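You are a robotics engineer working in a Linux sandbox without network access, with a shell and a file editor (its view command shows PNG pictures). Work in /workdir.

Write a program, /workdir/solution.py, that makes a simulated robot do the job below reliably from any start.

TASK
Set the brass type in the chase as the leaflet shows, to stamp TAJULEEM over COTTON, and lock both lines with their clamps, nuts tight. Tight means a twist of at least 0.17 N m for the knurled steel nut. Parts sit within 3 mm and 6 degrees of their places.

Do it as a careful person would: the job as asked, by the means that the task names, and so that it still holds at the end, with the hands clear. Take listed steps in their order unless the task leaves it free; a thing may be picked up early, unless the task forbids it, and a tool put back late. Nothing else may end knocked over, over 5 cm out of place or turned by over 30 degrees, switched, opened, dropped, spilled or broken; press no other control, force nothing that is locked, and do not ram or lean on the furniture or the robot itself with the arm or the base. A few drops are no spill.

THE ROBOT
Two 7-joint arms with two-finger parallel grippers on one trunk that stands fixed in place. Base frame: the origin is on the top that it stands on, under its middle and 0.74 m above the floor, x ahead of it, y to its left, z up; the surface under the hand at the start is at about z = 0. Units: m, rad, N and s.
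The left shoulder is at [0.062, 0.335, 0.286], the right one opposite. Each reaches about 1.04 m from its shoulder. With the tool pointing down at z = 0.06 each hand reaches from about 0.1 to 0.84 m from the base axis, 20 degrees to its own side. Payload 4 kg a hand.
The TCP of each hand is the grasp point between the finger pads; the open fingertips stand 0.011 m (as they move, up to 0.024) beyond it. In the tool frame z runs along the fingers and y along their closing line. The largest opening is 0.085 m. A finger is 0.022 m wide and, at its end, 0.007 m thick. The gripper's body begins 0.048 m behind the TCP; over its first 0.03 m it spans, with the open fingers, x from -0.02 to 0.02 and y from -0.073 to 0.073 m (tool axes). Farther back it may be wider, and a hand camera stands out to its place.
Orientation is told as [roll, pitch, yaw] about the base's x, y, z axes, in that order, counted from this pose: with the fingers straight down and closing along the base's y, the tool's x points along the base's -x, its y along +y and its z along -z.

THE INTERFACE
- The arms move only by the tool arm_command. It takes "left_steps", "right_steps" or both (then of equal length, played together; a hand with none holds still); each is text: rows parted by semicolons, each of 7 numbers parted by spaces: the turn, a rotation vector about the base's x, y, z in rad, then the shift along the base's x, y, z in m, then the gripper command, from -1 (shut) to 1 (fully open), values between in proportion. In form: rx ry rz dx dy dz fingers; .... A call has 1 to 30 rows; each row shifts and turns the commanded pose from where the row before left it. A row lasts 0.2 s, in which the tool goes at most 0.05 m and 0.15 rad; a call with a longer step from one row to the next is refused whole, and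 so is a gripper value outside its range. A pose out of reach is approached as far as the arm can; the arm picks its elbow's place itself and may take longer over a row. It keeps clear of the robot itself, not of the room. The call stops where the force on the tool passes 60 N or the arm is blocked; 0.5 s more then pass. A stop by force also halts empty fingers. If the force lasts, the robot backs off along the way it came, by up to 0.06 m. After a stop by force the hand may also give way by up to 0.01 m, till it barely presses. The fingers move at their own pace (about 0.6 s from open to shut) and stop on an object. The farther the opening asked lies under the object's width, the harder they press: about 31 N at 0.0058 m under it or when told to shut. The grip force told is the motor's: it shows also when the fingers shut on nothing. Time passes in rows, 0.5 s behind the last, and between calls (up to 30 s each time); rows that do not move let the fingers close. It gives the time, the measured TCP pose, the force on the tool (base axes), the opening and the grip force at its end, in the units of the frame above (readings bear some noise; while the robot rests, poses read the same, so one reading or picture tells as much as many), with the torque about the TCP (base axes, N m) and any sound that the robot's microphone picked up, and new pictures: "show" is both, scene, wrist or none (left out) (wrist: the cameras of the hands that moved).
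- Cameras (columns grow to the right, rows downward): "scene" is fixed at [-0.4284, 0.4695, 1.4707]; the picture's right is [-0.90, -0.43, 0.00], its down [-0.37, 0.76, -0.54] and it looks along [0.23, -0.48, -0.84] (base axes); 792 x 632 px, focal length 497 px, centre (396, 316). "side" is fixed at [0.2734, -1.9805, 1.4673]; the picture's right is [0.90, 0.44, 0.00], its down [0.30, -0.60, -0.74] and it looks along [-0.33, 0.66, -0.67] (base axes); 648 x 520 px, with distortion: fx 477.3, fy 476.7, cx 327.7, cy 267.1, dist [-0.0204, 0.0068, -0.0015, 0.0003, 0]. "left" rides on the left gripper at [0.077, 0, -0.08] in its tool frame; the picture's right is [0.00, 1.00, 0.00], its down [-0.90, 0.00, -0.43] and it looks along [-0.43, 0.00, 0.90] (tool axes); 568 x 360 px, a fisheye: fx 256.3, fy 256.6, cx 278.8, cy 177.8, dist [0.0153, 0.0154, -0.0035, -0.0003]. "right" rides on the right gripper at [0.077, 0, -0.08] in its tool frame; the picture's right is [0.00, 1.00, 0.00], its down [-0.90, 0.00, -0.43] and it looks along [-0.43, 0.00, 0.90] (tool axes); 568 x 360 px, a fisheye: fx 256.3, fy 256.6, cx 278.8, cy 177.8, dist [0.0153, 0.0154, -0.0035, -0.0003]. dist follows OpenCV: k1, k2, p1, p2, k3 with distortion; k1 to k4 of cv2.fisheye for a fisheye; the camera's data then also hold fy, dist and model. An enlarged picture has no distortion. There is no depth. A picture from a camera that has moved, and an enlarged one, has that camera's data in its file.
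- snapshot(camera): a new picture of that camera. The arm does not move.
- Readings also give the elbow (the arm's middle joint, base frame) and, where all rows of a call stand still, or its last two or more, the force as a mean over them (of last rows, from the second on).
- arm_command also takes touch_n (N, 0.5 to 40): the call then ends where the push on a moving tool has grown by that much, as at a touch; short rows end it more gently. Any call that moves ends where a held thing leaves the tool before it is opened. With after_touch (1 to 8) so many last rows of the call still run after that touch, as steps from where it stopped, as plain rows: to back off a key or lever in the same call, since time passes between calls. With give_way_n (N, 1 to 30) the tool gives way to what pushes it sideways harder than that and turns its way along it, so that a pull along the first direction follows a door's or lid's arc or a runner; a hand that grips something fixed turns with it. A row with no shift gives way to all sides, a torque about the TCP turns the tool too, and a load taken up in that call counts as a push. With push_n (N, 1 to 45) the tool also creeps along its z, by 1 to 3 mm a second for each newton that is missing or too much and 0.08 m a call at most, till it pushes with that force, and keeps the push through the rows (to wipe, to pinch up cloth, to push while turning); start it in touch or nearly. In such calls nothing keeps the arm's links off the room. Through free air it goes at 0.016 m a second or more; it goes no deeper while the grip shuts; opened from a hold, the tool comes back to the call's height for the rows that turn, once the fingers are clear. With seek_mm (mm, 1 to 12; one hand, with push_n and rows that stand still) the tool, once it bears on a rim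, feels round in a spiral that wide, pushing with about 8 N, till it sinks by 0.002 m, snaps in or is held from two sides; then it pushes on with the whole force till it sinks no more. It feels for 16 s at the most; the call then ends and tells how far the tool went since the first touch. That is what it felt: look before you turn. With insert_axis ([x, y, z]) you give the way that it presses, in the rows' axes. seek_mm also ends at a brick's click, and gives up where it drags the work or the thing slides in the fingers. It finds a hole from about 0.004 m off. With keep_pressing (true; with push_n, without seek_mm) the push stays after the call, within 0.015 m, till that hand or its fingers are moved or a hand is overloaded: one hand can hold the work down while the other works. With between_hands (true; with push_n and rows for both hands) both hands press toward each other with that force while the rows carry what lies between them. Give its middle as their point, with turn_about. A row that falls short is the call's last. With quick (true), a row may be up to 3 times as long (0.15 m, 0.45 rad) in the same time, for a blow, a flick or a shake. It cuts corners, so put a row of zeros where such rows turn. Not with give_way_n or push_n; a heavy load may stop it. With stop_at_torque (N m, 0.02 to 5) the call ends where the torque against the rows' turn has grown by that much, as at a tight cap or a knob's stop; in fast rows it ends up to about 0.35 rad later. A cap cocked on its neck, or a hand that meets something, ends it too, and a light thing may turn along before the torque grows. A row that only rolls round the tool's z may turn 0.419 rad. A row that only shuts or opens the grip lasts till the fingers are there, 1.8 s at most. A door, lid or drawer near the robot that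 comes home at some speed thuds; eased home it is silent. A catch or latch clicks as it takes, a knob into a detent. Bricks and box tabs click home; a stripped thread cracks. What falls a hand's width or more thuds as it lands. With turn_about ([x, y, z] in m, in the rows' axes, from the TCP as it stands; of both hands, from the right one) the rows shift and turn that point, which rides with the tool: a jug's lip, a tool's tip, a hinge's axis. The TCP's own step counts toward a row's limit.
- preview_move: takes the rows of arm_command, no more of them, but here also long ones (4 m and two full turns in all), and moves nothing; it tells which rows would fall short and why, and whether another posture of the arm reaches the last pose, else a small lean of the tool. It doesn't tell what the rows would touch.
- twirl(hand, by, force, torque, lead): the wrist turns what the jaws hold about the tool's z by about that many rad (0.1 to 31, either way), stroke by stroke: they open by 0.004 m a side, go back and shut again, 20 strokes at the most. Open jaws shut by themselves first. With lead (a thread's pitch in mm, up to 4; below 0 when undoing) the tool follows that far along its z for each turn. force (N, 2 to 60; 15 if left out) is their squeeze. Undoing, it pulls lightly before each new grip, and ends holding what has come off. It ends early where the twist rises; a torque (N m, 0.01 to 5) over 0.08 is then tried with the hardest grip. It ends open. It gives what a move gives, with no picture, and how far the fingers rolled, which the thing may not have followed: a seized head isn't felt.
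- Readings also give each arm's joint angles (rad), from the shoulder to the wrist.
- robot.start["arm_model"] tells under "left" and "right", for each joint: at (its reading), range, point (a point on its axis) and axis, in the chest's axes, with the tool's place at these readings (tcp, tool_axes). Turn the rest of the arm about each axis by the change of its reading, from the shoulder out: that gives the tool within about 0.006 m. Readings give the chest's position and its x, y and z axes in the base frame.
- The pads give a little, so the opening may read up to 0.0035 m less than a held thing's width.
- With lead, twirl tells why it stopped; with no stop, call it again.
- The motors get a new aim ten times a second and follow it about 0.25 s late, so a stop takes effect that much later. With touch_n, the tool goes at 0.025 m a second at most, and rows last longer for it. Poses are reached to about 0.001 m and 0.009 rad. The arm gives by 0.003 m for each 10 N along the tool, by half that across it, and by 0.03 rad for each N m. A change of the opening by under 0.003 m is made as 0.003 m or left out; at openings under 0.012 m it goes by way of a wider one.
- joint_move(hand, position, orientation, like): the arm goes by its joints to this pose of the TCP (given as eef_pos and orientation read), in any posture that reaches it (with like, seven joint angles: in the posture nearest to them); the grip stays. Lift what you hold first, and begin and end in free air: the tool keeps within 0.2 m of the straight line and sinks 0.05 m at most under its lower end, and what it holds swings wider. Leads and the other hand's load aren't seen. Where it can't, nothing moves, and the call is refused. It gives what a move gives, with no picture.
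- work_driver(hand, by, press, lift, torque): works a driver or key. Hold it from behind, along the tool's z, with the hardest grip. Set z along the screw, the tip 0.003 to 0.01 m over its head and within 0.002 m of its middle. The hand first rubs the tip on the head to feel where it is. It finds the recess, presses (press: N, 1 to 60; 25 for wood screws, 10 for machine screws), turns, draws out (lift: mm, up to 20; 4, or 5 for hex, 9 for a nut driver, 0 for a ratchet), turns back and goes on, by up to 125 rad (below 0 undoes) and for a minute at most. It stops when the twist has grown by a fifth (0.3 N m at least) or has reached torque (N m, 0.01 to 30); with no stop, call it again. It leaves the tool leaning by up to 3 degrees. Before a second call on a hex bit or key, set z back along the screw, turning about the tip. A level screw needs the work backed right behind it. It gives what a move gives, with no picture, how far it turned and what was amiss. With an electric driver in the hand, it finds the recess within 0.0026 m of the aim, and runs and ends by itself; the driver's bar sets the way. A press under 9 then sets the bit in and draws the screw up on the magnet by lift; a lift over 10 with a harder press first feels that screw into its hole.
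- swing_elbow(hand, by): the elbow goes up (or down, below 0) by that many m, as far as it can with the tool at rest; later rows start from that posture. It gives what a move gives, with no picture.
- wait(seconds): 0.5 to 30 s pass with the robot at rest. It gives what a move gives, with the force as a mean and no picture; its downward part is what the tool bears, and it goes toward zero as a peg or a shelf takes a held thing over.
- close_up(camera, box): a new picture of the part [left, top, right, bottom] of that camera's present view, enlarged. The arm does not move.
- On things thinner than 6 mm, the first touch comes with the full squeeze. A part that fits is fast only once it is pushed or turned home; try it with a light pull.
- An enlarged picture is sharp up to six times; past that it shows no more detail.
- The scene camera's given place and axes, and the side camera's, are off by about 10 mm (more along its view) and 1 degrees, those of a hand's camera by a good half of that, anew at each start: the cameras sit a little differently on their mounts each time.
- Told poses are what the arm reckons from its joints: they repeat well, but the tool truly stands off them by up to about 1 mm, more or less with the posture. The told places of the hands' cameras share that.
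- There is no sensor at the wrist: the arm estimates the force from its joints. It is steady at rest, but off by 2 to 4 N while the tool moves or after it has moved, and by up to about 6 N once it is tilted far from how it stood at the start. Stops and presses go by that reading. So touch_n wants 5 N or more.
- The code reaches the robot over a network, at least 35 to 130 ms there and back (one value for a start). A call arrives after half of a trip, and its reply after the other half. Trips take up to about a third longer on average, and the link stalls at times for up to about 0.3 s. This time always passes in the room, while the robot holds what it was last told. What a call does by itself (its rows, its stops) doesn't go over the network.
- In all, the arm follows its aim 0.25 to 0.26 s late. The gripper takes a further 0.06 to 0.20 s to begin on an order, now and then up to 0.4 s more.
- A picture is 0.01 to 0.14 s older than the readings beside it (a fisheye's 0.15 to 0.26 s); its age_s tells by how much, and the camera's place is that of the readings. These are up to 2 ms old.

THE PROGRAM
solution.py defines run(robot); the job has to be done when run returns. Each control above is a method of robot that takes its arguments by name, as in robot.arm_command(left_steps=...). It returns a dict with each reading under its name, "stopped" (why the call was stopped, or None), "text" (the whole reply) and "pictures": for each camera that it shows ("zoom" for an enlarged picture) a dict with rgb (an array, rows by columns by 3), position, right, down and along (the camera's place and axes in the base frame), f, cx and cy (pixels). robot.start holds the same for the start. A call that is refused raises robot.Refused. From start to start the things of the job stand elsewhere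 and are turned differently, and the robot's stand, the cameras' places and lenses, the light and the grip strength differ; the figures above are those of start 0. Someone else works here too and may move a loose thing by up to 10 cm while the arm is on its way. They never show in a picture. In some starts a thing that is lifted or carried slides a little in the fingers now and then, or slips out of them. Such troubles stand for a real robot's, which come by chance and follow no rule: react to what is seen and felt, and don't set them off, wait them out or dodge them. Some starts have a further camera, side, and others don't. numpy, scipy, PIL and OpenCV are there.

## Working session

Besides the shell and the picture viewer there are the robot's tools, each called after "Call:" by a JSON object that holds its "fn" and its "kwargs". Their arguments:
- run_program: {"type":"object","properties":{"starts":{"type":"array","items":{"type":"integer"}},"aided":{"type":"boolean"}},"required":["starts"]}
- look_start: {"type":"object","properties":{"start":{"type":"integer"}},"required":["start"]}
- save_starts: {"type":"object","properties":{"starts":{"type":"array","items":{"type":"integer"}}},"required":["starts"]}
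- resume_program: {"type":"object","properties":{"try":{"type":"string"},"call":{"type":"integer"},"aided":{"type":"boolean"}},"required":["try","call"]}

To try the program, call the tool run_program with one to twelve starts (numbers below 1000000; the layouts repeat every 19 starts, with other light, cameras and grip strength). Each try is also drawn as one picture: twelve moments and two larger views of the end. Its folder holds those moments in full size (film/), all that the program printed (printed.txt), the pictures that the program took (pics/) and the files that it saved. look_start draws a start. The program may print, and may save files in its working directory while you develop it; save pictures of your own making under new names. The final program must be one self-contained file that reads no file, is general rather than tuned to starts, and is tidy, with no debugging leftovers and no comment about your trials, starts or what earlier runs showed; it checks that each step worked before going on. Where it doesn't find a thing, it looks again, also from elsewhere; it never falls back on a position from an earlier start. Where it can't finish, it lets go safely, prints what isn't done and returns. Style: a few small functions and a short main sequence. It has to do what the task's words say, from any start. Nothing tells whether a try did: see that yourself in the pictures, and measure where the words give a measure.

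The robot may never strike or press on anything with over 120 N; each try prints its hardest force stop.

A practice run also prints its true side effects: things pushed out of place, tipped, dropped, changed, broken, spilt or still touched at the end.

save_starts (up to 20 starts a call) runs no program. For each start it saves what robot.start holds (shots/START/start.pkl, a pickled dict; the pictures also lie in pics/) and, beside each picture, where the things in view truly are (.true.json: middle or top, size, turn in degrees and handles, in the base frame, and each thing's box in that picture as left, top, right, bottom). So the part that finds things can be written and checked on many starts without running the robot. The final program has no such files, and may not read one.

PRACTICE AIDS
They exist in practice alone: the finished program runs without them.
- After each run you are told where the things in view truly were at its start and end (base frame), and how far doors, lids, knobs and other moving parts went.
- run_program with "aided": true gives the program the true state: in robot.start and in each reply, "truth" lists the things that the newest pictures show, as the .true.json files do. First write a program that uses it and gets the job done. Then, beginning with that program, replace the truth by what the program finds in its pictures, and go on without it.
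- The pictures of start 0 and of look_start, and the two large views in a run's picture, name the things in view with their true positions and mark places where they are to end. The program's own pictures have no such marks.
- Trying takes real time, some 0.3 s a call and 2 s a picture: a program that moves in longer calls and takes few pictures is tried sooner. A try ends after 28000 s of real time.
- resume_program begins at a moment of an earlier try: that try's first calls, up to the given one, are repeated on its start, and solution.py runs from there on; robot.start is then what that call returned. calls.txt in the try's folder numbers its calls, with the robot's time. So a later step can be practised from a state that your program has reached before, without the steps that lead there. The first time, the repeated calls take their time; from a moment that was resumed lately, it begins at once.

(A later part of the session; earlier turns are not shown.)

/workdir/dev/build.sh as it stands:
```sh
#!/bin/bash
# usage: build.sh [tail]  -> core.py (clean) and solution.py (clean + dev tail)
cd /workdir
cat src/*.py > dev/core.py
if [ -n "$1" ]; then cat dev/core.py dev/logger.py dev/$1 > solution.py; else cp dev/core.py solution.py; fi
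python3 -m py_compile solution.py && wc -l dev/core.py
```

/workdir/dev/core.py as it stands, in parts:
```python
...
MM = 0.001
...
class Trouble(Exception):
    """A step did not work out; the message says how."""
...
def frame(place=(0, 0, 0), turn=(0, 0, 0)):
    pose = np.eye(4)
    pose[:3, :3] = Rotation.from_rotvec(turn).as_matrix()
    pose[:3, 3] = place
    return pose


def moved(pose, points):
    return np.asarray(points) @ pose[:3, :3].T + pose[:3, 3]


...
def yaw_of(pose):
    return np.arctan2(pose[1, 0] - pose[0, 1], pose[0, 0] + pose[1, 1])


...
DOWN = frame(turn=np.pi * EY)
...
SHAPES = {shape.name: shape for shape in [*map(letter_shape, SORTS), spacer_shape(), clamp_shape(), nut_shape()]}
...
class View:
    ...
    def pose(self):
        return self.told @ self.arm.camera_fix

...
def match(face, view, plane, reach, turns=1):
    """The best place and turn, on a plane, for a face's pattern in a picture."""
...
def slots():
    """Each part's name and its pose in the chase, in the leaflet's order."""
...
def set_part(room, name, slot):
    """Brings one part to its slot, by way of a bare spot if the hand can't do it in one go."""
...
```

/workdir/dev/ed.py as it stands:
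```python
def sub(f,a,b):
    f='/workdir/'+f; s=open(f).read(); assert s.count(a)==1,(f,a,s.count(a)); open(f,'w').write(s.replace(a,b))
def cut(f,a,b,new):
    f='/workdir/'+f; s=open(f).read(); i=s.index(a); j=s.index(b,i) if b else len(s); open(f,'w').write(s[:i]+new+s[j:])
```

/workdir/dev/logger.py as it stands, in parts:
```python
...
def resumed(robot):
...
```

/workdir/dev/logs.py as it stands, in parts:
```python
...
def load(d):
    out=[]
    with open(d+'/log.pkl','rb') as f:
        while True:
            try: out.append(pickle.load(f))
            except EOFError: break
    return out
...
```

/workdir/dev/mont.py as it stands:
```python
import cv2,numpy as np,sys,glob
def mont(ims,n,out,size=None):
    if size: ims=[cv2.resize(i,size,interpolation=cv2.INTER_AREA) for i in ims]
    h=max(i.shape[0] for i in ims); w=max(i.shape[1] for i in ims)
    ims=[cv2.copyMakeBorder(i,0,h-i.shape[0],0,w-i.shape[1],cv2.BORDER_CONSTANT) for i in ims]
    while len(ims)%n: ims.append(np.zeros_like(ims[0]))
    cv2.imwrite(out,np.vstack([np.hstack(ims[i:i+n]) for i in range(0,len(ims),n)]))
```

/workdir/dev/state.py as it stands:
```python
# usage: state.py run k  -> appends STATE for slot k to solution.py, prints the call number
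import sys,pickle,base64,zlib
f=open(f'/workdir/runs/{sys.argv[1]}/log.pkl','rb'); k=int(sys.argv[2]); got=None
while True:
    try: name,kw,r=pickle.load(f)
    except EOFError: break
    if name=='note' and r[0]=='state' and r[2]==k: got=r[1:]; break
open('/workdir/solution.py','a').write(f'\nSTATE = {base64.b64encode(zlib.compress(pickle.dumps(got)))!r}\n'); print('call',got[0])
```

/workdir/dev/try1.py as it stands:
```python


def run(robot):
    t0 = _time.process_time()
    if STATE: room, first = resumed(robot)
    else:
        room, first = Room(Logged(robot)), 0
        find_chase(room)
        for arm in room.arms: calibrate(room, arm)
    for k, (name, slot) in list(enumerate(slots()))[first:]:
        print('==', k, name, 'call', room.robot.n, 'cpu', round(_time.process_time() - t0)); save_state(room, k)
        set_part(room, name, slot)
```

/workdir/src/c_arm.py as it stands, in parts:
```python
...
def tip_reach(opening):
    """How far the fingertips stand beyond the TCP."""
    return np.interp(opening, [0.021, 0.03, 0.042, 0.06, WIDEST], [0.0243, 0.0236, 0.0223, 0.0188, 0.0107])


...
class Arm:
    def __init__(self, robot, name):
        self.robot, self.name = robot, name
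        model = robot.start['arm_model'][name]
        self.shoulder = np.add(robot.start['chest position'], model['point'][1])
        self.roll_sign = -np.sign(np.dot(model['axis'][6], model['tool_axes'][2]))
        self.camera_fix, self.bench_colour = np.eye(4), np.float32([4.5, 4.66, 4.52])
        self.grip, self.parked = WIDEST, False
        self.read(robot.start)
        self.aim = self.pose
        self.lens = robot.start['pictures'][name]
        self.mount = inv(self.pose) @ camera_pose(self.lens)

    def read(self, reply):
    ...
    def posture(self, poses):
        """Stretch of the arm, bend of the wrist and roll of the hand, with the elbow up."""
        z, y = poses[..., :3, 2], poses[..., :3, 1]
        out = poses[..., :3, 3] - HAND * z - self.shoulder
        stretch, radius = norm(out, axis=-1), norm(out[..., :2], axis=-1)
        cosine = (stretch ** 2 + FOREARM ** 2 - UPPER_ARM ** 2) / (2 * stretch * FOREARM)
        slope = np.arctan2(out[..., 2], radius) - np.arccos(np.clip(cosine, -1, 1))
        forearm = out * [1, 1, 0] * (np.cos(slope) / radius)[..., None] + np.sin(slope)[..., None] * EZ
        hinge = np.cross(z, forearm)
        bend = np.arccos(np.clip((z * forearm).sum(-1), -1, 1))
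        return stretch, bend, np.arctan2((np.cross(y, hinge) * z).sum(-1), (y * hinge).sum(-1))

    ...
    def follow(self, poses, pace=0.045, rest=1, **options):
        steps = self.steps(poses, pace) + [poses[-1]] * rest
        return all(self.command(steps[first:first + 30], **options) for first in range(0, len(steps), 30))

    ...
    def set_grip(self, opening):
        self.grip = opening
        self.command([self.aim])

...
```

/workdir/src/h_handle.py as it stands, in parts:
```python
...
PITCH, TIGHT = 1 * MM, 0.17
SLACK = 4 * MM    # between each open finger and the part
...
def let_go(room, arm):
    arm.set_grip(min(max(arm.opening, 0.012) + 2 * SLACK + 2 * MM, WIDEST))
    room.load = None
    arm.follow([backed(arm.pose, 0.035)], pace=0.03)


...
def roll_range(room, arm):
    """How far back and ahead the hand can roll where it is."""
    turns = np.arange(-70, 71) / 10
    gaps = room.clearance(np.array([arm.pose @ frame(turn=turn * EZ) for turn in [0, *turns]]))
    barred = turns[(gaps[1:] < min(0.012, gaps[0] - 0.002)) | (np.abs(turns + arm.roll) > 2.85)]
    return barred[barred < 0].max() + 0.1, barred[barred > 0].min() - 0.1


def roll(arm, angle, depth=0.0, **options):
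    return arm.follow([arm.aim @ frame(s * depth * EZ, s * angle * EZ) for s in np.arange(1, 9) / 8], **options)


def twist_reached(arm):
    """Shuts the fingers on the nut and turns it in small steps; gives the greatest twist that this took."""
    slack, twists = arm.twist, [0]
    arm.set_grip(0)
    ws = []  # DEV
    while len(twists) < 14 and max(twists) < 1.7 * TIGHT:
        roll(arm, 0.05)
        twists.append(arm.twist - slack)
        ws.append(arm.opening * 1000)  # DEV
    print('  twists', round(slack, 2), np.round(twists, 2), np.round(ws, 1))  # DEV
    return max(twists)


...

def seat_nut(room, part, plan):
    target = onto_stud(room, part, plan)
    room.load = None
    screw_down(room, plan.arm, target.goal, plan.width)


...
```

```bash
cd /workdir && head -60 runs/020_start2/printed.txt | cut -c1-230
```

```text
== 18 nut call 598 cpu 0
examined nut [0.451 0.309 0.009] 0.96 -> ('nut', np.float64(0.8))
take left 0.47 seen 0.83 [ 0.5  0.6 -0.2]
gripped 23.6 23.4 [-0.0005 -0.0001 -0.    ]
aim 0.69 [ 0.1 -0.2 -0.3] [-0.   0.1  0. ] chase 0.63 [0.3 0.3 0.4] [-0.02  0.04  0.03]
  stud [-0.2 -0.2  6.5] [-0.7 -0.1  3. ]
  twists 0.05 [ 0.   -0.04 -0.05  0.01 -0.06  0.08  0.07  0.07  0.12  0.09  0.05  0.11
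  0.11  0.08] [22.9 22.9 22.9 22.9 22.9 22.9 22.9 22.9 22.9 22.9 22.9 22.9 22.9]
  stroke True 3.1 -2.6 -0.04 [-2.9 -0.7  6.7] 0.0229
  twists 0.12 [ 0.    0.01 -0.12 -0.16 -0.12 -0.12 -0.08 -0.04 -0.03 -0.04 -0.04 -0.06
 -0.07 -0.02] [23.9 23.9 23.9 23.9 23.9 23.9 23.9 23.9 23.9 23.9 23.9 23.9 23.9]
  stroke False 5.3 0.0 0.01 [ 0.  -3.1 -0.1] 0.0236
  twists 0.03 [0.   0.03 0.03 0.04 0.03 0.02 0.03 0.02 0.03 0.03 0.03 0.03 0.04 0.03] [23.6 23.6 23.6 23.6 23.6 23.6 23.6 23.6 23.6 23.6 23.6 23.6 23.6]
  stroke True 0.0 2.0 0.05 [1.5 2.  1.9] 0.0236
  twists 0.01 [ 0.   -0.04 -0.03 -0.03 -0.03 -0.02 -0.04 -0.03 -0.04 -0.02 -0.03 -0.02
 -0.02 -0.02] [23.6 23.6 23.6 23.6 23.6 23.6 23.6 23.6 23.6 23.6 23.6 23.6 23.6]
  stroke True 0.0 3.0 -0.01 [-3.4  2.7  2. ] 0.0236
  twists 0.02 [0.   0.02 0.02 0.02 0.03 0.04 0.03 0.04 0.03 0.04 0.05 0.05 0.04 0.04] [23.6 23.6 23.6 23.6 23.6 23.6 23.6 23.6 23.6 23.6 23.6 23.6 23.6]
  stroke True 0.0 4.0 0.06 [-0.1  1.9  1.5] 0.0236
  twists 0.11 [0.   0.05 0.05 0.06 0.05 0.07 0.06 0.06 0.06 0.06 0.07 0.06 0.07 0.08] [23.6 23.6 23.6 23.6 23.6 23.6 23.6 23.6 23.6 23.6 23.6 23.6 23.6]
  stroke True 0.0 5.0 0.17 [ 1.7 -1.4  0.1] 0.0236
  twists 0.12 [ 0.    0.02 -0.    0.02  0.01  0.02  0.02  0.02  0.01  0.01 -0.    0.02
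  0.01 -0.  ] [23.6 23.6 23.6 23.6 23.6 23.6 23.6 23.6 23.6 23.6 23.6 23.6 23.6]
  stroke True 0.0 6.0 0.12 [-0.7  1.2  2. ] 0.0236
  twists 0.09 [0.   0.02 0.01 0.03 0.02 0.02 0.02 0.04 0.02 0.02 0.01 0.02 0.03 0.03] [23.6 23.6 23.6 23.6 23.6 23.6 23.6 23.6 23.6 23.6 23.6 23.6 23.6]
  stroke True 0.0 7.0 0.11 [-0.7  0.9  2.8] 0.0236
  twists -0.06 [0.   0.01 0.02 0.03 0.02 0.02 0.03 0.04 0.03 0.05 0.03 0.04 0.04 0.03] [23.6 23.6 23.6 23.6 23.6 23.6 23.6 23.6 23.6 23.6 23.6 23.6 23.6]
  stroke True 0.0 8.0 -0.03 [1.1 2.4 1.2] 0.0236
  twists 0.01 [0.   0.03 0.04 0.03 0.04 0.02 0.04 0.03 0.03 0.03 0.04 0.04 0.04 0.04] [23.6 23.6 23.6 23.6 23.6 23.6 23.6 23.6 23.6 23.6 23.6 23.6 23.6]
  stroke True 0.0 9.0 0.05 [-1.5  2.5  2.4] 0.0236
  twists -0.03 [ 0.   -0.01 -0.   -0.01 -0.01 -0.   -0.   -0.    0.01 -0.   -0.    0.01
  0.01 -0.  ] [23.6 23.6 23.6 23.6 23.6 23.6 23.6 23.6 23.6 23.6 23.6 23.6 23.6]
  stroke True 0.0 10.0 -0.02 [-1.8  2.   1.5] 0.0236
  twists -0.04 [ 0.   -0.01 -0.    0.01  0.01 -0.01 -0.    0.01  0.02  0.02  0.01 -0.01
  0.01  0.01] [23.6 23.6 23.6 23.6 23.6 23.6 23.6 23.6 23.6 23.6 23.6 23.6 23.6]
  stroke True 0.0 11.0 -0.02 [ 1.3 -0.6  1.8] 0.0236
  twists 0.02 [0.   0.02 0.03 0.03 0.04 0.03 0.03 0.03 0.03 0.04 0.05 0.04 0.04 0.05] [23.6 23.6 23.6 23.6 23.6 23.6 23.6 23.6 23.6 23.6 23.6 23.6 23.6]
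  stroke True 0.0 12.0 0.06 [ 0.7 -0.8  2.1] 0.0236
  twists 0.11 [ 0.   -0.01  0.   -0.01  0.    0.    0.01  0.01  0.01  0.01  0.02  0.01
  0.01  0.02] [23.6 23.6 23.6 23.6 23.6 23.6 23.6 23.6 23.6 23.6 23.6 23.6 23.6]
  stroke True 0.0 13.0 0.11 [ 2.7 -2.7 -0.5] 0.0236
  twists 0.07 [ 0.    0.    0.01 -0.01  0.    0.01  0.01  0.    0.02  0.01  0.02  0.01
  0.02  0.01] [23.6 23.6 23.6 23.6 23.6 23.6 23.6 23.6 23.6 23.6 23.6 23.6 23.6]
  stroke True 0.0 14.0 0.08 [0.  0.8 2.6] 0.0236
  twists 0.11 [ 0.   -0.01 -0.02 -0.01 -0.01 -0.01 -0.02 -0.01  0.    0.    0.    0.
  0.    0.  ] [23.6 23.6 23.6 23.6 23.6 23.6 23.6 23.6 23.6 23.6 23.6 23.6 23.6]
  stroke True 0.0 15.0 0.11 [0.2 0.7 2.6] 0.0236
  twists 0.07 [ 0.   -0.   -0.01 -0.   -0.01  0.    0.01 -0.    0.01  0.02 -0.    0.02
  0.01  0.01] [23.6 23.6 23.6 23.6 23.6 23.6 23.6 23.6 23.6 23.6 23.6 23.6 23.6]
  stroke True 0.0 16.0 0.1 [-1.1  1.2 -0.1] 0.0236
  twists 0.13 [ 0.   -0.   -0.01 -0.   -0.    0.01  0.01  0.01  0.01  0.01  0.01 -0.
  0.01 -0.  ] [23.6 23.6 23.6 23.6 23.6 23.6 23.6 23.6 23.6 23.6 23.6 23.6 23.6]
  stroke True 0.0 17.0 0.14 [-2.2  1.3  1. ] 0.0236
  twists 0.07 [ 0.   -0.01 -0.01 -0.01 -0.   -0.01 -0.01 -0.   -0.    0.01 -0.    0.02
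  0.02  0.01] [23.6 23.6 23.6 23.6 23.6 23.6 23.6 23.6 23.6 23.6 23.6 23.6 23.6]
  stroke True 0.0 18.0 0.07 [0.  1.  3.4] 0.0236
  twists 0.12 [ 0.   -0.01 -0.03 -0.01 -0.   -0.   -0.   -0.01 -0.01 -0.   -0.    0.01
 -0.   -0.  ] [23.6 23.6 23.6 23.6 23.6 23.6 23.6 23.6 23.6 23.6 23.6 23.6 23.6]
  stroke False 0.0 19.0 0.12 [-1.2  2.   4.1] 0.0236
  twists 0.18 [ 0.   -0.01 -0.01 -0.    0.01 -0.   -0.   -0.    0.02  0.01  0.02  0.01
```

```bash
cd /workdir && cat dev/logs.py dev/calls.py && python3 - <<'EOF'
import sys; sys.path.insert(0,'dev')
import pickle, numpy as np
f=open('runs/020_start2/log.pkl','rb'); n=0
while n<75:
    name,kw,r=pickle.load(f); n+=1
    if name=='start':
        for h in ('left','right'): print(h, np.round(r['arm_model'][h]['axis'][6],2), np.round(r['arm_model'][h]['tool_axes'],2).tolist(), r['arm_model'][h]['range'][6])
    if name=='arm_command' and 'left_steps' in kw:
        rows=np.array([list(map(float,x.split())) for x in kw['left_steps'].split(';')])
        if abs(rows[:,2].sum())>0.5: print(n, len(rows), rows[:,:6].sum(0).round(3), r['left_joint angles'], r['stopped'])
EOF
```

```text
import pickle,cv2,types,numpy as np,sys,glob,os
sys.path.insert(0,'/workdir/dev')
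from mont import mont
import core
from core import *
def load(d):
    out=[]
    with open(d+'/log.pkl','rb') as f:
        while True:
            try: out.append(pickle.load(f))
            except EOFError: break
    return out
def dec(p): return {**p,'rgb':cv2.imdecode(p['rgb'],-1)} if p['rgb'].ndim<3 else p
def replay(d):
    """returns arms, list of (tag, view), notes"""
    L=load(d); s=L[0][2]; s['pictures']={c:dec(p) for c,p in s['pictures'].items()}
    rb=types.SimpleNamespace(start=s); arms={h:Arm(rb,h) for h in('left','right')}
    views=[['start',View(arms[h],s['pictures'][h])] for h in arms]; notes=[]
    for n,(name,kw,r) in enumerate(L[1:]):
        if name=='note':
            notes.append(r)
            if isinstance(r[0],str) and views[-1][0] is None: views[-1][0]=r[0]; views[-1][1].note=r
        elif isinstance(r,dict):
            if 'left_eef_pos' in r:
                for a in arms.values(): a.read(r)
            if name in('close_up','snapshot') and kw['camera'] in arms:
                v=View(arms[kw['camera']],dec(list(r['pictures'].values())[0])); v.truth=r.get('truth'); views.append([None,v])
    return arms,views,notes
def bgr(v): return v.picture['rgb'][:,:,::-1].copy()
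def resumed_views(d,first=0,last=10**9):
    """views of a run with state notes, numbered by call; arms get their calibration"""
    L=load(d); st=[r for n,k,r in L if n=='note' and r[0]=='state'][0]; s=st[3]['start']
    s['pictures']={c:{**p,'rgb':np.zeros(p['rgb'],np.uint8)} for c,p in s['pictures'].items()}
    room=Room(types.SimpleNamespace(start=s)); room.middle,room.leaflet,room.chase=st[3]['room']
    arms={a.name:a for a in room.arms}
    for a,v in zip(room.arms,st[3]['arms']): a.__dict__.update(v)
    n=st[1]-[i for i,x in enumerate(x for x in L[1:] if x[0]!='note' or x[2] is st) if x[2] is st][0]; V={}
    for name,kw,r in L[1:]:
        if name=='note': continue
        n+=1
        if not isinstance(r,dict): continue
        if 'left_eef_pos' in r:
            for a in arms.values(): a.read(r)
        if name in('close_up','snapshot') and first<=n<=last: V[n]=View(arms[kw['camera']],dec(list(r['pictures'].values())[0])); V[n].truth=r.get('truth')
    return room,V
def sheet(V,cols=4,size=(320,320),out='/workdir/m1.png'):
    ims=[]
    for n,v in V.items():
        im=cv2.resize(bgr(v) if hasattr(v,'picture') else v,size,interpolation=cv2.INTER_AREA); cv2.putText(im,str(n),(4,18),0,.6,(0,255,255),2); ims.append(im)
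    mont(ims,cols,out)
def overlay(v,shape,pose,im=None,col=(0,0,255)):
    im=bgr(v) if im is None else im
    for p in v.pixels(moved(pose,shape.points[showing(v,pose,shape)])): cv2.circle(im,tuple(np.int32(np.round(p))),2,col,-1)
    return im
import sys; sys.path.insert(0,'/workdir/dev')
from logs import *
d=sys.argv[1]; a,b=int(sys.argv[2]),int(sys.argv[3])
L=[x for x in load(d) if x[0]!='note']
np.set_printoptions(suppress=True,linewidth=200)
for n,(name,kw,r) in enumerate(L):
    if a<=n<=b:
        if not isinstance(r,dict): print(n,name,kw,'REFUSED',r); continue
        if name in('close_up','snapshot'): print(n,name,kw); continue
        h='left' if 'left_steps' in kw or kw.get('hand')=='left' else 'right'
        k={x:y for x,y in kw.items() if 'steps' not in x}
        s=''
        if h+'_steps' in kw:
            R=np.array([[float(v) for v in row.split()] for row in kw[h+'_steps'].split(';')]); s=f'{len(R)} rows sum {(R[:,3:6].sum(0)*1000).round(1)} g{R[-1,6]:.2f}'
        print(n,name,h,s,k,'t',r['t'],'pos',(np.array(r[h+'_eef_pos'])*1000).round(1),'ori',r[h+'_orientation'],'F',r[h+'_contact_force'],'T',r[h+'_wrist_torque'],'w',r[h+'_grip_width'],r[h+'_grip_force'],(r['stopped'] or '')[:60])
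        if len(sys.argv)>4: print('    ',r['text'][:int(sys.argv[4])])
left [ 0.  0. -1.] [[-1.0, -0.0, -0.0], [-0.0, 1.0, 0.0], [0.0, 0.0, -1.0]] [-3.05433, 3.05433]
right [ 0. -0.  1.] [[-1.0, -0.0, 0.0], [-0.0, 1.0, 0.0], [0.0, 0.0, -1.0]] [-3.05433, 3.05433]
5 16 [ 0.595  0.798 -1.414 -0.131  0.051 -0.561] [-0.208, 0.503, -0.082, 1.972, 0.061, 0.674, 1.663] None
30 15 [-0.007  0.005  1.8    0.     0.     0.   ] [0.813, 0.595, 0.443, 2.128, -0.508, 0.52, -0.22] None
45 24 [ 1.2e-02 -9.0e-03 -3.1e+00  0.0e+00  0.0e+00 -1.0e-03] [0.084, 0.658, -0.572, 2.101, 0.663, 0.565, 2.372] None
63 30 [ 1.600e-02 -1.200e-02 -3.975e+00  0.000e+00  0.000e+00 -1.000e-03] [-0.182, 1.775, -2.012, 2.096, 1.539, 2.049, 3.06] None
```

```bash
cd /workdir/dev && python3 - <<'EOF'
from ed import *
sub('src/c_arm.py', "self.roll_sign = -np.sign(", "self.roll_sign = np.sign(")
sub('src/c_arm.py', "np.arctan2((np.cross(y, hinge) * z).sum(-1)", "np.arctan2((np.cross(hinge, y) * z).sum(-1)")
cut('src/h_handle.py', 'def twist_reached', 'def seat_nut', '''def regrip(room, arm, seat, angle):
    """Takes a fresh hold of a nut, up to an angle farther back; gives the twist that the open hand read."""
    width = SHAPES['nut'].size[0]
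    arm.set_grip(width + 2 * SLACK + 2 * MM)
    arm.follow([frame(moved(seat, [0, 0, 5 * MM + tip_reach(width)]) - arm.aim[:3, 3]) @ arm.aim], rest=0)
    roll(arm, max(roll_range(room, arm)[0], -angle))
    slack = arm.twist
    arm.set_grip(0)
    return slack


def is_tight(room, arm, seat):
    """Turns a nut on in small steps, and tells whether that took well over the twist asked for."""
    slack = regrip(room, arm, seat, 0.5)
    for _ in range(14):
        roll(arm, 0.05)
        print('   twist', round(slack, 2), round(arm.twist - slack, 2), arm.opening)  # DEV
        if arm.twist - slack > 1.5 * TIGHT:
            return True
    return False


def screw_down(room, arm, seat):
    """Turns a nut on its stud, stroke by stroke, until two fresh holds in a row find it tight."""
    turned, tight = 0.0, False
    while not tight and turned < 12 * 2 * np.pi:
        regrip(room, arm, seat, 2 * np.pi)
        stroke = min(roll_range(room, arm)[1], 3.9)
        free = roll(arm, stroke, 1 * MM + PITCH * stroke / (2 * np.pi), stop_at_torque=TIGHT)
        turned += max(stroke * free, 1)
        print('  stroke', free, round(stroke, 1), round(turned, 1), round(arm.twist, 2), arm.force.round(1), arm.opening, arm.joints)  # DEV
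        tight = not free and is_tight(room, arm, seat) and is_tight(room, arm, seat)
    let_go(room, arm)
    if not tight:
        raise Trouble('the nut did not get tight')


''')
sub('src/h_handle.py', "screw_down(room, plan.arm, target.goal, plan.width)", "screw_down(room, plan.arm, target.goal)")
sub('dev/try1.py', "        set_part(room, name, slot)", "        globals()['ATTEMPTS'] = 1 if name == 'nut' else 12\n        set_part(room, name, slot)")
EOF
cd /workdir && dev/build.sh try1.py && python3 dev/state.py 014_start2 18
```

```text
1374 dev/core.py
call 598
```

Call:
{"fn": "resume_program", "kwargs": {"try": "014_start2", "call": 598}}

```text
start 2: the program ran to its end; ended at 1645 s after 607 calls; force stops 0; side effects: none; picture: runs/021_start2/film.png
truly, at the start (base frame, m): brass t letter middle [0.207, -0.195, 0.012], turned -105.0 degrees; brass a letter middle [0.234, -0.091, 0.012], turned -72.0 degrees; brass j letter middle [0.266, 0.024, 0.012], turned -152.0 degrees; brass u letter middle [0.442, -0.275, 0.012], turned 156.0 degrees; brass l letter middle [0.173, 0.164, 0.012], turned 35.0 degrees; brass e letter middle [0.454, 0.011, 0.012], turned 76.0 degrees; brass e letter middle [0.196, 0.046, 0.012], turned 165.0 degrees; brass m letter middle [0.254, 0.218, 0.012], turned 4.0 degrees; blue wedge clamp middle [0.13, 0.244, 0.01], turned -16.0 degrees; blank spacer middle [0.44, 0.185, 0.01], turned -45.0 degrees; brass c letter middle [0.402, 0.503, 0.012], turned -153.0 degrees; brass o letter middle [0.316, -0.195, 0.02], turned 49.0 degrees; brass t letter middle [0.365, 0.385, 0.02], turned 34.0 degrees; brass t letter middle [0.341, -0.145, 0.022], turned 95.0 degrees; brass o letter middle [0.209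, 0.004, 0.012], turned 148.0 degrees; brass n letter middle [0.444, -0.044, 0.012], turned 72.0 degrees
truly, at the end (base frame, m): brass t letter middle [0.381, 0.001, 0.02], turned -90.0 degrees; brass j letter middle [0.381, 0.03, 0.02], turned -90.0 degrees; brass u letter middle [0.381, 0.044, 0.02], turned -90.0 degrees; brass l letter middle [0.381, 0.057, 0.02], turned -90.0 degrees; brass e letter middle [0.381, 0.07, 0.02], turned -90.0 degrees; brass e letter middle [0.381, 0.083, 0.02], turned -90.0 degrees; brass m letter middle [0.381, 0.1, 0.02], turned -90.0 degrees; blue wedge clamp middle [0.33, 0.139, 0.018], turned -90.0 degrees; blank spacer middle [0.329, 0.0, 0.018], turned 90.0 degrees; brass c letter middle [0.329, 0.013, 0.02], turned -90.0 degrees; brass o letter middle [0.329, 0.074, 0.02], turned 90.0 degrees; brass t letter middle [0.329, 0.058, 0.02], turned -90.0 degrees; brass t letter middle [0.329, 0.044, 0.02], turned -90.0 degrees; brass o letter middle [0.329, 0.029, 0.02], turned 90.0 degrees; brass n letter middle [0.329, 0.09, 0.02], turned 90.0 degrees; blank spacer middle [0.329, 0.104, 0.018], turned -90.0 degrees
 1.414, 0.565, 0.953, -0.801]
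  stroke False 3.9 24.6 -0.17 [0.2 0.  2. ] 0.0232 [0.541, 1.208, -1.187, 1.403, 1.136, 1.29, 2.225]
   twist 0.0 0.02 0.0236
   twist 0.0 -0.2 0.0236
   twist 0.0 -0.13 0.0236
   twist 0.0 0.0 0.0236
   twist 0.0 -0.01 0.0236
   twist 0.0 -0.09 0.0236
   twist 0.0 -0.05 0.0236
   twist 0.0 -0.08 0.0236
   twist 0.0 0.0 0.0236
   twist 0.0 0.07 0.0236
   twist 0.0 -0.05 0.0236
   twist 0.0 0.07 0.0236
   twist 0.0 0.12 0.0236
   twist 0.0 -0.0 0.0236
  stroke False 3.9 25.6 0.01 [-0.7  1.6  1. ] 0.0229 [0.564, 1.157, -1.101, 1.401, 1.061, 1.236, 1.691]
   twist 0.04 -0.2 0.0236
   twist 0.04 -0.03 0.0236
   twist 0.04 -0.01 0.0236
   twist 0.04 -0.16 0.0236
   twist 0.04 -0.22 0.0236
   twist 0.04 0.04 0.0236
   twist 0.04 -0.13 0.0236
   twist 0.04 0.07 0.0236
   twist 0.04 -0.1 0.0236
   twist 0.04 -0.28 0.0236
   twist 0.04 -0.1 0.0236
   twist 0.04 -0.06 0.0236
   twist 0.04 -0.22 0.0236
   twist 0.04 -0.05 0.0236
  stroke False 3.9 26.6 -0.01 [-0.8  1.2  1.2] 0.0232 [0.546, 1.197, -1.169, 1.396, 1.115, 1.283, 2.217]
   twist -0.01 -0.17 0.0236
   twist -0.01 0.05 0.0236
   twist -0.01 -0.13 0.0236
   twist -0.01 -0.13 0.0236
   twist -0.01 -0.12 0.0236
   twist -0.01 0.0 0.0236
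   twist -0.01 -0.02 0.0236
   twist -0.01 0.03 0.0236
   twist -0.01 -0.03 0.0236
   twist -0.01 0.03 0.0236
   twist -0.01 -0.04 0.0236
   twist -0.01 -0.09 0.0236
   twist -0.01 -0.2 0.0236
   twist -0.01 -0.09 0.0236
  stroke False 3.9 27.6 -0.04 [-0.5  1.8 -0.2] 0.0229 [0.548, 1.192, -1.162, 1.4, 1.11, 1.276, 2.131]
   twist -0.01 -0.05 0.0236
   twist -0.01 -0.01 0.0236
   twist -0.01 0.09 0.0236
   twist -0.01 -0.07 0.0236
   twist -0.01 -0.02 0.0236
   twist -0.01 -0.07 0.0236
   twist -0.01 -0.28 0.0236
   twist -0.01 -0.16 0.0236
   twist -0.01 -0.08 0.0236
   twist -0.01 -0.08 0.0236
   twist -0.01 -0.13 0.0236
   twist -0.01 -0.09 0.0236
   twist -0.01 0.1 0.0236
   twist -0.01 -0.12 0.0236
  stroke False 3.9 28.6 -0.11 [-1.3  2.4  1.3] 0.0232 [0.618, 1.073, -0.922, 1.398, 0.899, 1.126, 0.764]
   twist -0.06 -0.1 0.0232
   twist -0.06 0.01 0.0232
   twist -0.06 0.0 0.0232
   twist -0.06 -0.01 0.0232
   twist -0.06 0.08 0.0232
   twist -0.06 0.01 0.0232
   twist -0.06 0.04 0.0232
   twist -0.06 0.03 0.0232
   twist -0.06 -0.14 0.0232
   twist -0.06 -0.03 0.0239
   twist -0.06 0.13 0.0239
   twist -0.06 0.31 0.0239
   twist -0.24 0.11 0.0232
   twist -0.24 0.18 0.0232
   twist -0.24 0.28 0.0229
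sits 0.69 [-0.2  0.7  0.1] [-1.3  0.7  0. ]
```

```bash
cd /workdir && python3 - <<'EOF'
import re
out=[];cur=''
for l in open('runs/021_start2/printed.txt'):
    m=re.match(r'   twist (\S+) (\S+) (\S+)',l)
    if m:
        s,t,w=map(float,m.groups())
        if not cur: cur=f'      slack {s:.2f}: '
        cur+=f'{t+s:.2f} '
    else:
        if cur: print(cur); cur=''
        print(l.rstrip()[:150])
EOF
```

```text
== 18 nut call 598 cpu 0
examined nut [0.451 0.309 0.009] 0.96 -> ('nut', np.float64(0.8))
take left 0.47 seen 0.83 [ 0.5  0.6 -0.3]
gripped 23.6 23.4 [ 0.      0.0002 -0.0001]
aim 0.67 [ 0.1  0.3 -0.1] [-0.  -0.8 -0. ] chase 0.65 [-0.   0.4  0.4] [-0.01  0.06  0.03]
  stud [-0.   0.2  7.2] [-1.5  0.9  6.5]
  stroke False 3.9 1.0 0.17 [-2.9 -1.2  1.4] 0.0236 [1.105, 0.723, 0.888, 2.133, -0.89, 0.723, -1.518]
      slack 0.10: 0.15 0.11 0.06 0.18 0.15 0.18 0.26 0.23 0.24 0.14 0.09 0.01 0.08 0.11 
  stroke True 3.9 4.9 0.1 [-2.6  1.4  3.4] 0.0236 [0.616, 0.574, 0.166, 2.114, -0.199, 0.475, 0.497]
  stroke False 3.9 5.9 -0.03 [-0.3 -0.4 -1.9] 0.0239 [1.122, 0.74, 0.916, 2.135, -0.916, 0.738, -1.606]
      slack 0.20: 0.29 0.34 0.14 0.16 0.19 0.06 0.08 0.06 0.06 0.10 0.14 0.02 0.08 0.16 
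  stroke True 3.9 9.8 0.2 [1.6 0.8 6.9] 0.0239 [0.635, 0.574, 0.192, 2.121, -0.232, 0.468, 0.419]
  stroke False 3.9 10.8 0.1 [0.2 0.1 1. ] 0.0239 [0.941, 0.639, 0.627, 2.129, -0.682, 0.585, -0.747]
      slack 0.15: 0.17 0.18 0.07 0.19 0.13 0.07 0.03 0.12 0.16 0.14 0.17 0.23 0.26 0.14 
  stroke True 3.9 14.7 0.09 [-0.3 -1.   5.4] 0.0232 [0.565, 0.571, 0.096, 2.117, -0.115, 0.457, 0.592]
  stroke True 3.9 18.6 0.07 [-1.6 -2.   5.7] 0.0239 [0.457, 0.576, -0.054, 2.115, 0.068, 0.449, 0.913]
  stroke True 3.9 22.5 0.17 [ 0.1 -0.3  6. ] 0.0229 [0.421, 0.585, -0.105, 2.114, 0.14, 0.452, 1.042]
  stroke False 3.9 23.5 0.29 [0.4 0.7 0. ] 0.0232 [1.016, 0.681, 0.744, 2.135, -0.801, 0.635, -1.182]
      slack 0.12: 0.20 0.12 0.10 0.09 0.25 0.07 0.10 -0.01 0.02 0.05 0.14 0.10 0.16 0.10 
  stroke True 3.9 27.4 0.05 [-1.7 -1.6  5.6] 0.0232 [0.565, 0.571, 0.105, 2.119, -0.141, 0.459, 0.469]
  stroke True 3.9 31.3 0.19 [-5.   0.1  5.8] 0.0229 [0.438, 0.581, -0.073, 2.11, 0.082, 0.456, 0.855]
  stroke True 3.9 35.2 0.21 [-3.3  0.1  5.5] 0.0229 [0.391, 0.586, -0.134, 2.11, 0.157, 0.457, 0.977]
  stroke False 3.9 36.2 -0.1 [0.2 1.2 0.8] 0.0229 [0.965, 0.656, 0.66, 2.131, -0.719, 0.593, -1.112]
      slack 0.13: 0.30 0.27 0.29 0.29 0.26 0.19 0.13 0.15 -0.01 0.16 0.40 0.32 0.30 0.27 0.18 0.12 0.01 -0.02 -0.17 0.07 0.10 0.27 0.27 0.17 0.20 
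  stroke False 3.9 37.2 0.0 [0.2 0.3 1.3] 0.0239 [1.192, 0.801, 1.047, 2.14, -1.007, 0.831, -2.407]
      slack 0.14: 0.02 0.21 0.16 0.20 0.28 0.21 0.13 0.12 0.17 0.18 -0.02 0.05 0.05 0.01 
  stroke False 3.9 38.2 0.03 [-1.4 -0.9  0. ] 0.0229 [1.215, 0.829, 1.094, 2.14, -1.038, 0.866, -2.639]
      slack -0.02: 0.14 0.08 -0.03 0.15 0.28 0.13 -0.01 0.28 0.33 0.41 
sits 0.77 [-0.3  0.  -0.1] [-0.5  0.2 -0. ]
== 19 nut call 843 cpu 3
examined nut [0.23  0.125 0.009] 0.94 -> ('nut', np.float64(0.8))
take right 1.11 seen 0.83 [-0.8 -0.9 -0.1]
gripped 23.9 23.4 [-0.0002  0.0004  0.0002]
aim 0.72 [ 0.   0.2 -0.6] [-0.   0.1  0. ] chase 0.58 [1.1 0.3 0.3] [-0.02  0.1  -0.17]
  stud [-0.1  0.1  6.1] [-1.4  0.6  2.9]
  stroke True 3.9 3.9 0.08 [-3.   0.9  4.4] 0.0239 [0.74, 0.955, -0.611, 1.407, 0.602, 0.974, -0.906]
  stroke False 3.9 4.9 -0.07 [0.1 1.6 1.2] 0.0239 [0.527, 1.229, -1.223, 1.4, 1.157, 1.311, 2.18]
      slack -0.03: -0.11 -0.23 -0.03 -0.17 -0.28 0.03 -0.17 -0.13 -0.28 -0.11 -0.16 -0.29 -0.04 -0.10 
  stroke False 3.9 5.9 -0.09 [0.3 0.7 0.3] 0.0236 [0.543, 1.19, -1.159, 1.398, 1.101, 1.265, 1.792]
      slack -0.04: -0.04 -0.13 -0.04 -0.14 -0.14 -0.20 -0.10 -0.09 -0.16 0.03 -0.08 -0.01 -0.03 -0.04 
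  stroke False 3.9 6.9 -0.14 [-0.1  1.  -0.1] 0.0229 [0.531, 1.222, -1.211, 1.396, 1.145, 1.307, 2.201]
      slack -0.15: -0.15 0.13 -0.13 0.01 0.01 0.02 -0.08 -0.01 -0.11 -0.02 -0.11 -0.12 -0.10 -0.09 -0.18 -0.03 
  stroke True 3.9 10.8 -0.17 [-2.5  2.5  5.1] 0.0229 [0.744, 0.951, -0.6, 1.41, 0.592, 0.965, -0.792]
  stroke True 3.9 14.7 -0.08 [-1.2  1.1  4.3] 0.0236 [0.777, 0.937, -0.536, 1.41, 0.532, 0.946, -1.052]
  stroke False 3.9 15.7 0.09 [-1.5  3.   1.4] 0.0232 [0.785, 0.929, -0.518, 1.422, 0.525, 0.925, -1.157]
      slack -0.13: -0.11 -0.18 -0.02 -0.06 0.02 -0.09 -0.18 -0.21 -0.12 -0.04 -0.16 -0.06 0.03 0.00 
  stroke False 3.9 16.7 -0.02 [-1.3  2.5  1.2] 0.0236 [0.534, 1.204, -1.19, 1.414, 1.141, 1.281, 2.011]
      slack -0.05: -0.08 -0.07 -0.08 0.00 -0.12 0.03 -0.09 -0.06 -0.01 -0.05 0.06 -0.14 -0.02 -0.05 
  stroke False 3.9 17.7 -0.04 [0.1 1.4 1.6] 0.0239 [0.539, 1.197, -1.18, 1.41, 1.131, 1.278, 2.107]
      slack -0.02: -0.12 -0.13 -0.03 -0.01 -0.15 -0.01 0.00 0.06 0.06 -0.08 -0.06 -0.12 -0.12 -0.13 
  stroke False 3.9 18.7 -0.1 [-0.4  1.4  0.2] 0.0232 [0.543, 1.192, -1.168, 1.412, 1.122, 1.269, 2.086]
      slack -0.09: -0.17 -0.09 0.02 -0.14 -0.12 -0.06 -0.09 -0.02 -0.14 -0.08 -0.07 -0.08 -0.10 -0.01 
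  stroke False 3.9 19.7 -0.15 [-0.9  2.4  1.2] 0.0229 [0.545, 1.192, -1.168, 1.408, 1.122, 1.272, 2.07]
      slack -0.05: 0.03 0.07 -0.11 -0.07 -0.08 -0.29 -0.09 -0.12 -0.18 -0.12 -0.01 -0.13 -0.12 0.01 
  stroke True 3.9 23.6 -0.14 [-3.2  3.4  3.5] 0.0236 [0.775, 0.939, -0.555, 1.414, 0.565, 0.953, -0.801]
  stroke False 3.9 24.6 -0.17 [0.2 0.  2. ] 0.0232 [0.541, 1.208, -1.187, 1.403, 1.136, 1.29, 2.225]
      slack 0.00: 0.02 -0.20 -0.13 0.00 -0.01 -0.09 -0.05 -0.08 0.00 0.07 -0.05 0.07 0.12 0.00 
  stroke False 3.9 25.6 0.01 [-0.7  1.6  1. ] 0.0229 [0.564, 1.157, -1.101, 1.401, 1.061, 1.236, 1.691]
      slack 0.04: -0.16 0.01 0.03 -0.12 -0.18 0.08 -0.09 0.11 -0.06 -0.24 -0.06 -0.02 -0.18 -0.01 
  stroke False 3.9 26.6 -0.01 [-0.8  1.2  1.2] 0.0232 [0.546, 1.197, -1.169, 1.396, 1.115, 1.283, 2.217]
      slack -0.01: -0.18 0.04 -0.14 -0.14 -0.13 -0.01 -0.03 0.02 -0.04 0.02 -0.05 -0.10 -0.21 -0.10 
  stroke False 3.9 27.6 -0.04 [-0.5  1.8 -0.2] 0.0229 [0.548, 1.192, -1.162, 1.4, 1.11, 1.276, 2.131]
      slack -0.01: -0.06 -0.02 0.08 -0.08 -0.03 -0.08 -0.29 -0.17 -0.09 -0.09 -0.14 -0.10 0.09 -0.13 
  stroke False 3.9 28.6 -0.11 [-1.3  2.4  1.3] 0.0232 [0.618, 1.073, -0.922, 1.398, 0.899, 1.126, 0.764]
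      slack -0.06: -0.16 -0.05 -0.06 -0.07 0.02 -0.05 -0.02 -0.03 -0.20 -0.09 0.07 0.25 -0.13 -0.06 0.04 
sits 0.69 [-0.2  0.7  0.1] [-1.3  0.7  0. ]
```

View /workdir/runs/021_start2/film.png

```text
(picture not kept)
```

```bash
cd /workdir && python3 - <<'EOF'
import re
cur=[]
for l in open('runs/021_start2/printed.txt'):
    m=re.match(r'   twist (\S+) (\S+) (\S+)',l)
    if m:
        s,t,w=map(float,m.groups()); cur.append((s,t+s,w))
    else:
        if cur: print('   ', ' '.join(f'{w*1e4-200:.0f}' for s,t,w in cur), ' mean twist', round(sum(t for s,t,w in cur)/len(cur),2)); cur=[]
        print(l.rstrip()[:26])
EOF
ls runs; cat dev/exp3.py
```

```text
== 18 nut call 598 cpu 0
examined nut [0.451 0.309 
take left 0.47 seen 0.83 [
gripped 23.6 23.4 [ 0.    
aim 0.67 [ 0.1  0.3 -0.1] 
  stud [-0.   0.2  7.2] [-
  stroke False 3.9 1.0 0.1
    32 32 32 32 32 32 32 32 32 32 32 32 32 29  mean twist 0.14
  stroke True 3.9 4.9 0.1 
  stroke False 3.9 5.9 -0.
    36 36 36 36 36 36 36 36 36 36 36 36 36 36  mean twist 0.13
  stroke True 3.9 9.8 0.2 
  stroke False 3.9 10.8 0.
    39 39 39 39 39 39 39 39 39 39 39 39 39 39  mean twist 0.15
  stroke True 3.9 14.7 0.0
  stroke True 3.9 18.6 0.0
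  stroke True 3.9 22.5 0.1
  stroke False 3.9 23.5 0.
    32 32 32 32 32 32 32 32 32 32 32 32 32 32  mean twist 0.11
  stroke True 3.9 27.4 0.0
  stroke True 3.9 31.3 0.1
  stroke True 3.9 35.2 0.2
  stroke False 3.9 36.2 -0
    36 39 39 39 39 39 36 36 32 29 29 36 39 39 39 39 36 36 32 29 29 32 36 36 39  mean twist 0.18
  stroke False 3.9 37.2 0.
    32 29 29 32 36 36 39 39 39 39 39 36 36 32  mean twist 0.13
  stroke False 3.9 38.2 0.
    36 32 32 29 32 32 32 29 32 32  mean twist 0.18
sits 0.77 [-0.3  0.  -0.1]
== 19 nut call 843 cpu 3
examined nut [0.23  0.125 
take right 1.11 seen 0.83 
gripped 23.9 23.4 [-0.0002
aim 0.72 [ 0.   0.2 -0.6] 
  stud [-0.1  0.1  6.1] [-
  stroke True 3.9 3.9 0.08
  stroke False 3.9 4.9 -0.
    32 32 32 32 32 32 32 32 32 32 32 32 32 32  mean twist -0.15
  stroke False 3.9 5.9 -0.
    32 32 32 32 32 32 32 32 32 32 32 32 29 29  mean twist -0.08
  stroke False 3.9 6.9 -0.
    36 36 32 32 32 32 32 29 29 29 29 29 29 29 29 29  mean twist -0.06
  stroke True 3.9 10.8 -0.
  stroke True 3.9 14.7 -0.
  stroke False 3.9 15.7 0.
    36 36 36 36 36 36 36 36 36 36 36 36 36 36  mean twist -0.08
  stroke False 3.9 16.7 -0
    32 32 32 32 32 32 32 32 32 32 32 32 32 32  mean twist -0.05
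  stroke False 3.9 17.7 -0
    39 39 39 39 39 39 39 39 39 39 39 39 39 39  mean twist -0.06
  stroke False 3.9 18.7 -0
    36 36 36 36 36 36 36 36 36 36 36 36 36 36  mean twist -0.08
  stroke False 3.9 19.7 -0
    32 32 32 32 32 32 32 32 32 32 32 32 32 32  mean twist -0.09
  stroke True 3.9 23.6 -0.
  stroke False 3.9 24.6 -0
    36 36 36 36 36 36 36 36 36 36 36 36 36 36  mean twist -0.02
  stroke False 3.9 25.6 0.
    36 36 36 36 36 36 36 36 36 36 36 36 36 36  mean twist -0.06
  stroke False 3.9 26.6 -0
    36 36 36 36 36 36 36 36 36 36 36 36 36 36  mean twist -0.07
  stroke False 3.9 27.6 -0
    36 36 36 36 36 36 36 36 36 36 36 36 36 36  mean twist -0.08
  stroke False 3.9 28.6 -0
    32 32 32 32 32 32 32 32 32 39 39 39 32 32 29  mean twist -0.04
sits 0.69 [-0.2  0.7  0.1]
002_start2
003_start2
004_start2
005_start1
005_start3
005_start7
006_start1
006_start3
007_start0
007_start4
007_start6
007_start7
007_start9
008_start2
009_start2
010_start2
011_start2
012_start2
013_start2
014_start2
015_start2
016_start2
017_start2
018_start2
019_start2
020_start2
021_start2


def run(robot):
    room, _ = resumed(robot); robot = room.robot; arm = room.arms[0]; arm.aim = arm.pose; arm.grip = 0.0353
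    def turn(step, pic=True):
        arm.follow([arm.aim @ frame(turn=step * EZ)], rest=2); r = robot.last
        if pic: robot.close_up(camera='left', box=[230, 165, 330, 265])
        else: print(step, r['left_orientation'][2], r['left_wrist_torque'], r['left_contact_force'])
        if len(r['text'].split('\n')) > 21: print(r['text'].split('\n')[-2:])
    for step in [0.05, 0.1, 0.1, 0.02, 0.02, -0.05, -0.1, -0.1, -0.3, -0.3, 0.1]: turn(step, False)
    print(robot.last['text'].split('\n')[-5:])
    arm.set_grip(0)
    for step in [0.1] * 22 + [-0.05] * 4: turn(step)
```

```bash
cd /workdir && cat dev/exp2.py; python3 - <<'EOF'
import sys; sys.path.insert(0,'dev')
from logs import *
for d in ('017_start2','018_start2'):
    L=load('runs/'+d); print(d,len(L))
    for n,(name,kw,r) in enumerate(L):
        if name=='note' or not isinstance(r,dict): continue
        t=[x for x in (r.get('truth') or []) if 'nut' in str(x.get('name'))]
        if name=='twirl': print(n,'twirl',kw,r['left_grip_width'],r['left_wrist_torque'][2],r['text'].split('\n')[0][:200] if 0 else [l for l in r['text'].split('\n') if 'twist' in l or 'roll' in l][:2])
        elif name=='arm_command' and d[2]=='8': print(n,round(r['left_orientation'][2],2),r['left_grip_width'],r['left_wrist_torque'][2],end=' | ')
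        if t and name=='close_up': print(n,[{k:v for k,v in x.items() if k in('middle','turn','turned','turn_deg')} for x in t][:1])
EOF
```

```text
def run(robot):
    room, _ = resumed(robot); robot = room.robot; arm = room.arms[0]
    tool = np.array([[-0.49583, -0.86841, -0.00273, 0.38138], [-0.86841, 0.49584, -0.00075, 0.15535], [0.002, 0.002, -1.0, 0.04531], [0.0, 0.0, 0.0, 1.0]])
    tool = frame(tool[:3, 3], turn_of(tool))
    at = lambda x, z, y=0: frame(MM * (x * room.chase[:3, 0] + y * room.chase[:3, 1] + z * EZ)) @ tool
    for x, y in [(r * c, r * s) for r in (1, 1.7, 2.4) for c, s in ((1, 0), (-1, 0), (0, 1), (0, -1))]:
        arm.follow([at(x, 13.5, y)]); before = ((inv(room.chase) @ arm.pose - inv(room.chase) @ at(0, 0))[:3, 3] / MM).round(1)
        arm.feel(-EZ, 9 * MM); report(room, arm, at, before)
        arm.follow([at(x, 13.5, y)])
    arm.view(moved(tool, [0, 0, 0.01]), 0.035)
017_start2 65
018_start2 73
1 1.05 0.0232 0.16 | 2 1.05 0.0232 0.21 | 3 1.05 0.0232 0.19 | 4 1.05 0.0232 0.15 | 5 1.05 0.0232 0.12 | 6 1.05 0.0229 0.12 | 7 1.05 0.0229 0.11 | 8 1.05 0.0229 0.12 | 9 1.05 0.0229 0.01 | 10 1.05 0.0229 0.01 | 11 1.05 0.0229 0.08 | 12 1.05 0.0229 0.1 | 13 1.05 0.0229 0.19 | 14 1.05 0.0229 0.15 | 15 1.05 0.0229 0.18 | 16 1.05 0.0229 0.19 | 17 1.05 0.0229 0.04 | 18 1.05 0.0229 0.13 | 19 1.05 0.0229 0.11 | 20 1.05 0.0229 0.15 | 21 1.05 0.0229 0.19 | 22 1.05 0.0229 0.2 | 23 1.05 0.0229 0.18 | 24 1.05 0.0229 0.19 | 25 1.05 0.0229 0.05 | 26 1.05 0.0229 0.11 | 27 1.05 0.0229 0.15 | 28 1.05 0.0229 0.2 | 29 1.05 0.0229 0.23 | 30 1.05 0.0229 0.21 | 31 1.05 0.0229 0.2 | 32 1.05 0.0229 0.21 | 33 1.05 0.0229 0.15 | 34 1.05 0.0229 0.14 | 35 1.05 0.0229 0.14 | 36 1.05 0.0229 0.14 | 37 1.05 0.0229 0.1 | 38 1.05 0.0229 0.01 | 39 1.05 0.0229 0.04 | 40 1.05 0.0229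 0.06 | 41 1.05 0.0229 0.17 | 42 1.05 0.0229 0.2 | 43 1.05 0.0229 0.21 | 44 1.05 0.0229 0.06 | 45 1.05 0.0229 0.12 | 46 1.05 0.0229 0.13 | 47 1.05 0.0229 0.13 | 48 1.05 0.0229 0.14 | 49 1.05 0.0229 0.18 | 50 1.05 0.0229 0.23 | 51 1.05 0.0229 0.23 | 52 1.05 0.0229 0.17 | 53 1.05 0.0229 0.11 | 54 1.05 0.0229 0.12 | 55 1.05 0.0229 -0.01 | 56 1.05 0.0229 0.03 | 57 1.05 0.0229 0.03 | 58 1.05 0.0229 0.05 | 59 1.05 0.0229 0.03 | 60 1.05 0.0229 0.07 | 61 1.05 0.0229 0.07 | 62 1.05 0.0229 0.07 | 63 1.05 0.0229 0.07 | 64 1.05 0.0229 0.16 | 65 1.05 0.0229 0.16 | 66 1.05 0.0229 0.17 | 67 1.05 0.0229 0.17 | 68 1.05 0.0229 0.19 | 69 1.05 0.0229 0.19 | 70 1.05 0.0229 0.19 | 71 1.05 0.0229 0.19 | 
```

```bash
cd /workdir && grep -n "stop_at_torque" runs/021_start2/calls.txt | cut -c1-60 | head -16; sed -n '1,3p' runs/021_start2/calls.txt | cut -c1-200; python3 - <<'EOF'
import sys; sys.path.insert(0,'dev')
from logs import *
L=[x for x in load('runs/021_start2') if x[0]!='note']
print([598+n for n,(name,kw,r) in enumerate(L) if 'stop_at_torque' in kw][:16])
EOF
cat > dev/exp4.py <<'EOF'


def run(robot):
    room, _ = resumed(robot); robot = room.robot; arm = room.arms[0]; arm.aim = arm.pose; arm.grip = 0; arm.parked = False; room.arms[1].parked = True
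    seat = room.chase @ list(slots())[18][1]
    seat[:2, 3] = arm.pose[:2, 3]
    def truth(tag):
        arm.aim = arm.pose; arm.set_grip(0.034)
        r = robot.close_up(camera='left', box=[230, 165, 330, 265])
        print(tag, [{k: v for k, v in t.items() if k != 'box'} for t in r['truth'] if 'nut' in str(t)][:1], 'tool yaw', round(np.degrees(yaw_of(arm.pose @ DOWN)), 1))
    truth('begin')
    for torque in (0.07, 0.12, 0.17, 0.17, 0.25, 0.25, 0.35):
        r = arm.read(robot.twirl(hand='left', by=9, lead=1, torque=torque))
        print([l[:160] for l in r['text'].split('\n') if 'twist' in l or 'rolled' in l][:2])
        truth(f'twirl {torque}')
    for k in range(2):
        regrip(room, arm, seat, 6); roll(arm, 2, MM)
        out = []
        for _ in range(12):
            roll(arm, 0.05); out.append((round(arm.twist, 2), arm.opening))
        print([float(o[0]) for o in out], [round(o[1] * 1e4 - 200) for o in out])
        truth('slip stroke')
EOF
```

```text
1 0.1 s snapshot
2 0.2 s snapshot
3 6.2 s arm_command
[628, 651, 656, 679, 684, 707, 712, 717, 722, 745, 750, 755, 760, 798, 821, 875]
```

```bash
cd /workdir && dev/build.sh exp4.py && python3 dev/state.py 014_start2 18; sed -n '748,751p' runs/021_start2/calls.txt
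```

```text
1374 dev/core.py
call 598
748 1043.9 s arm_command
749 1045.1 s arm_command
750 1051.7 s arm_command
751 1053.1 s arm_command
```

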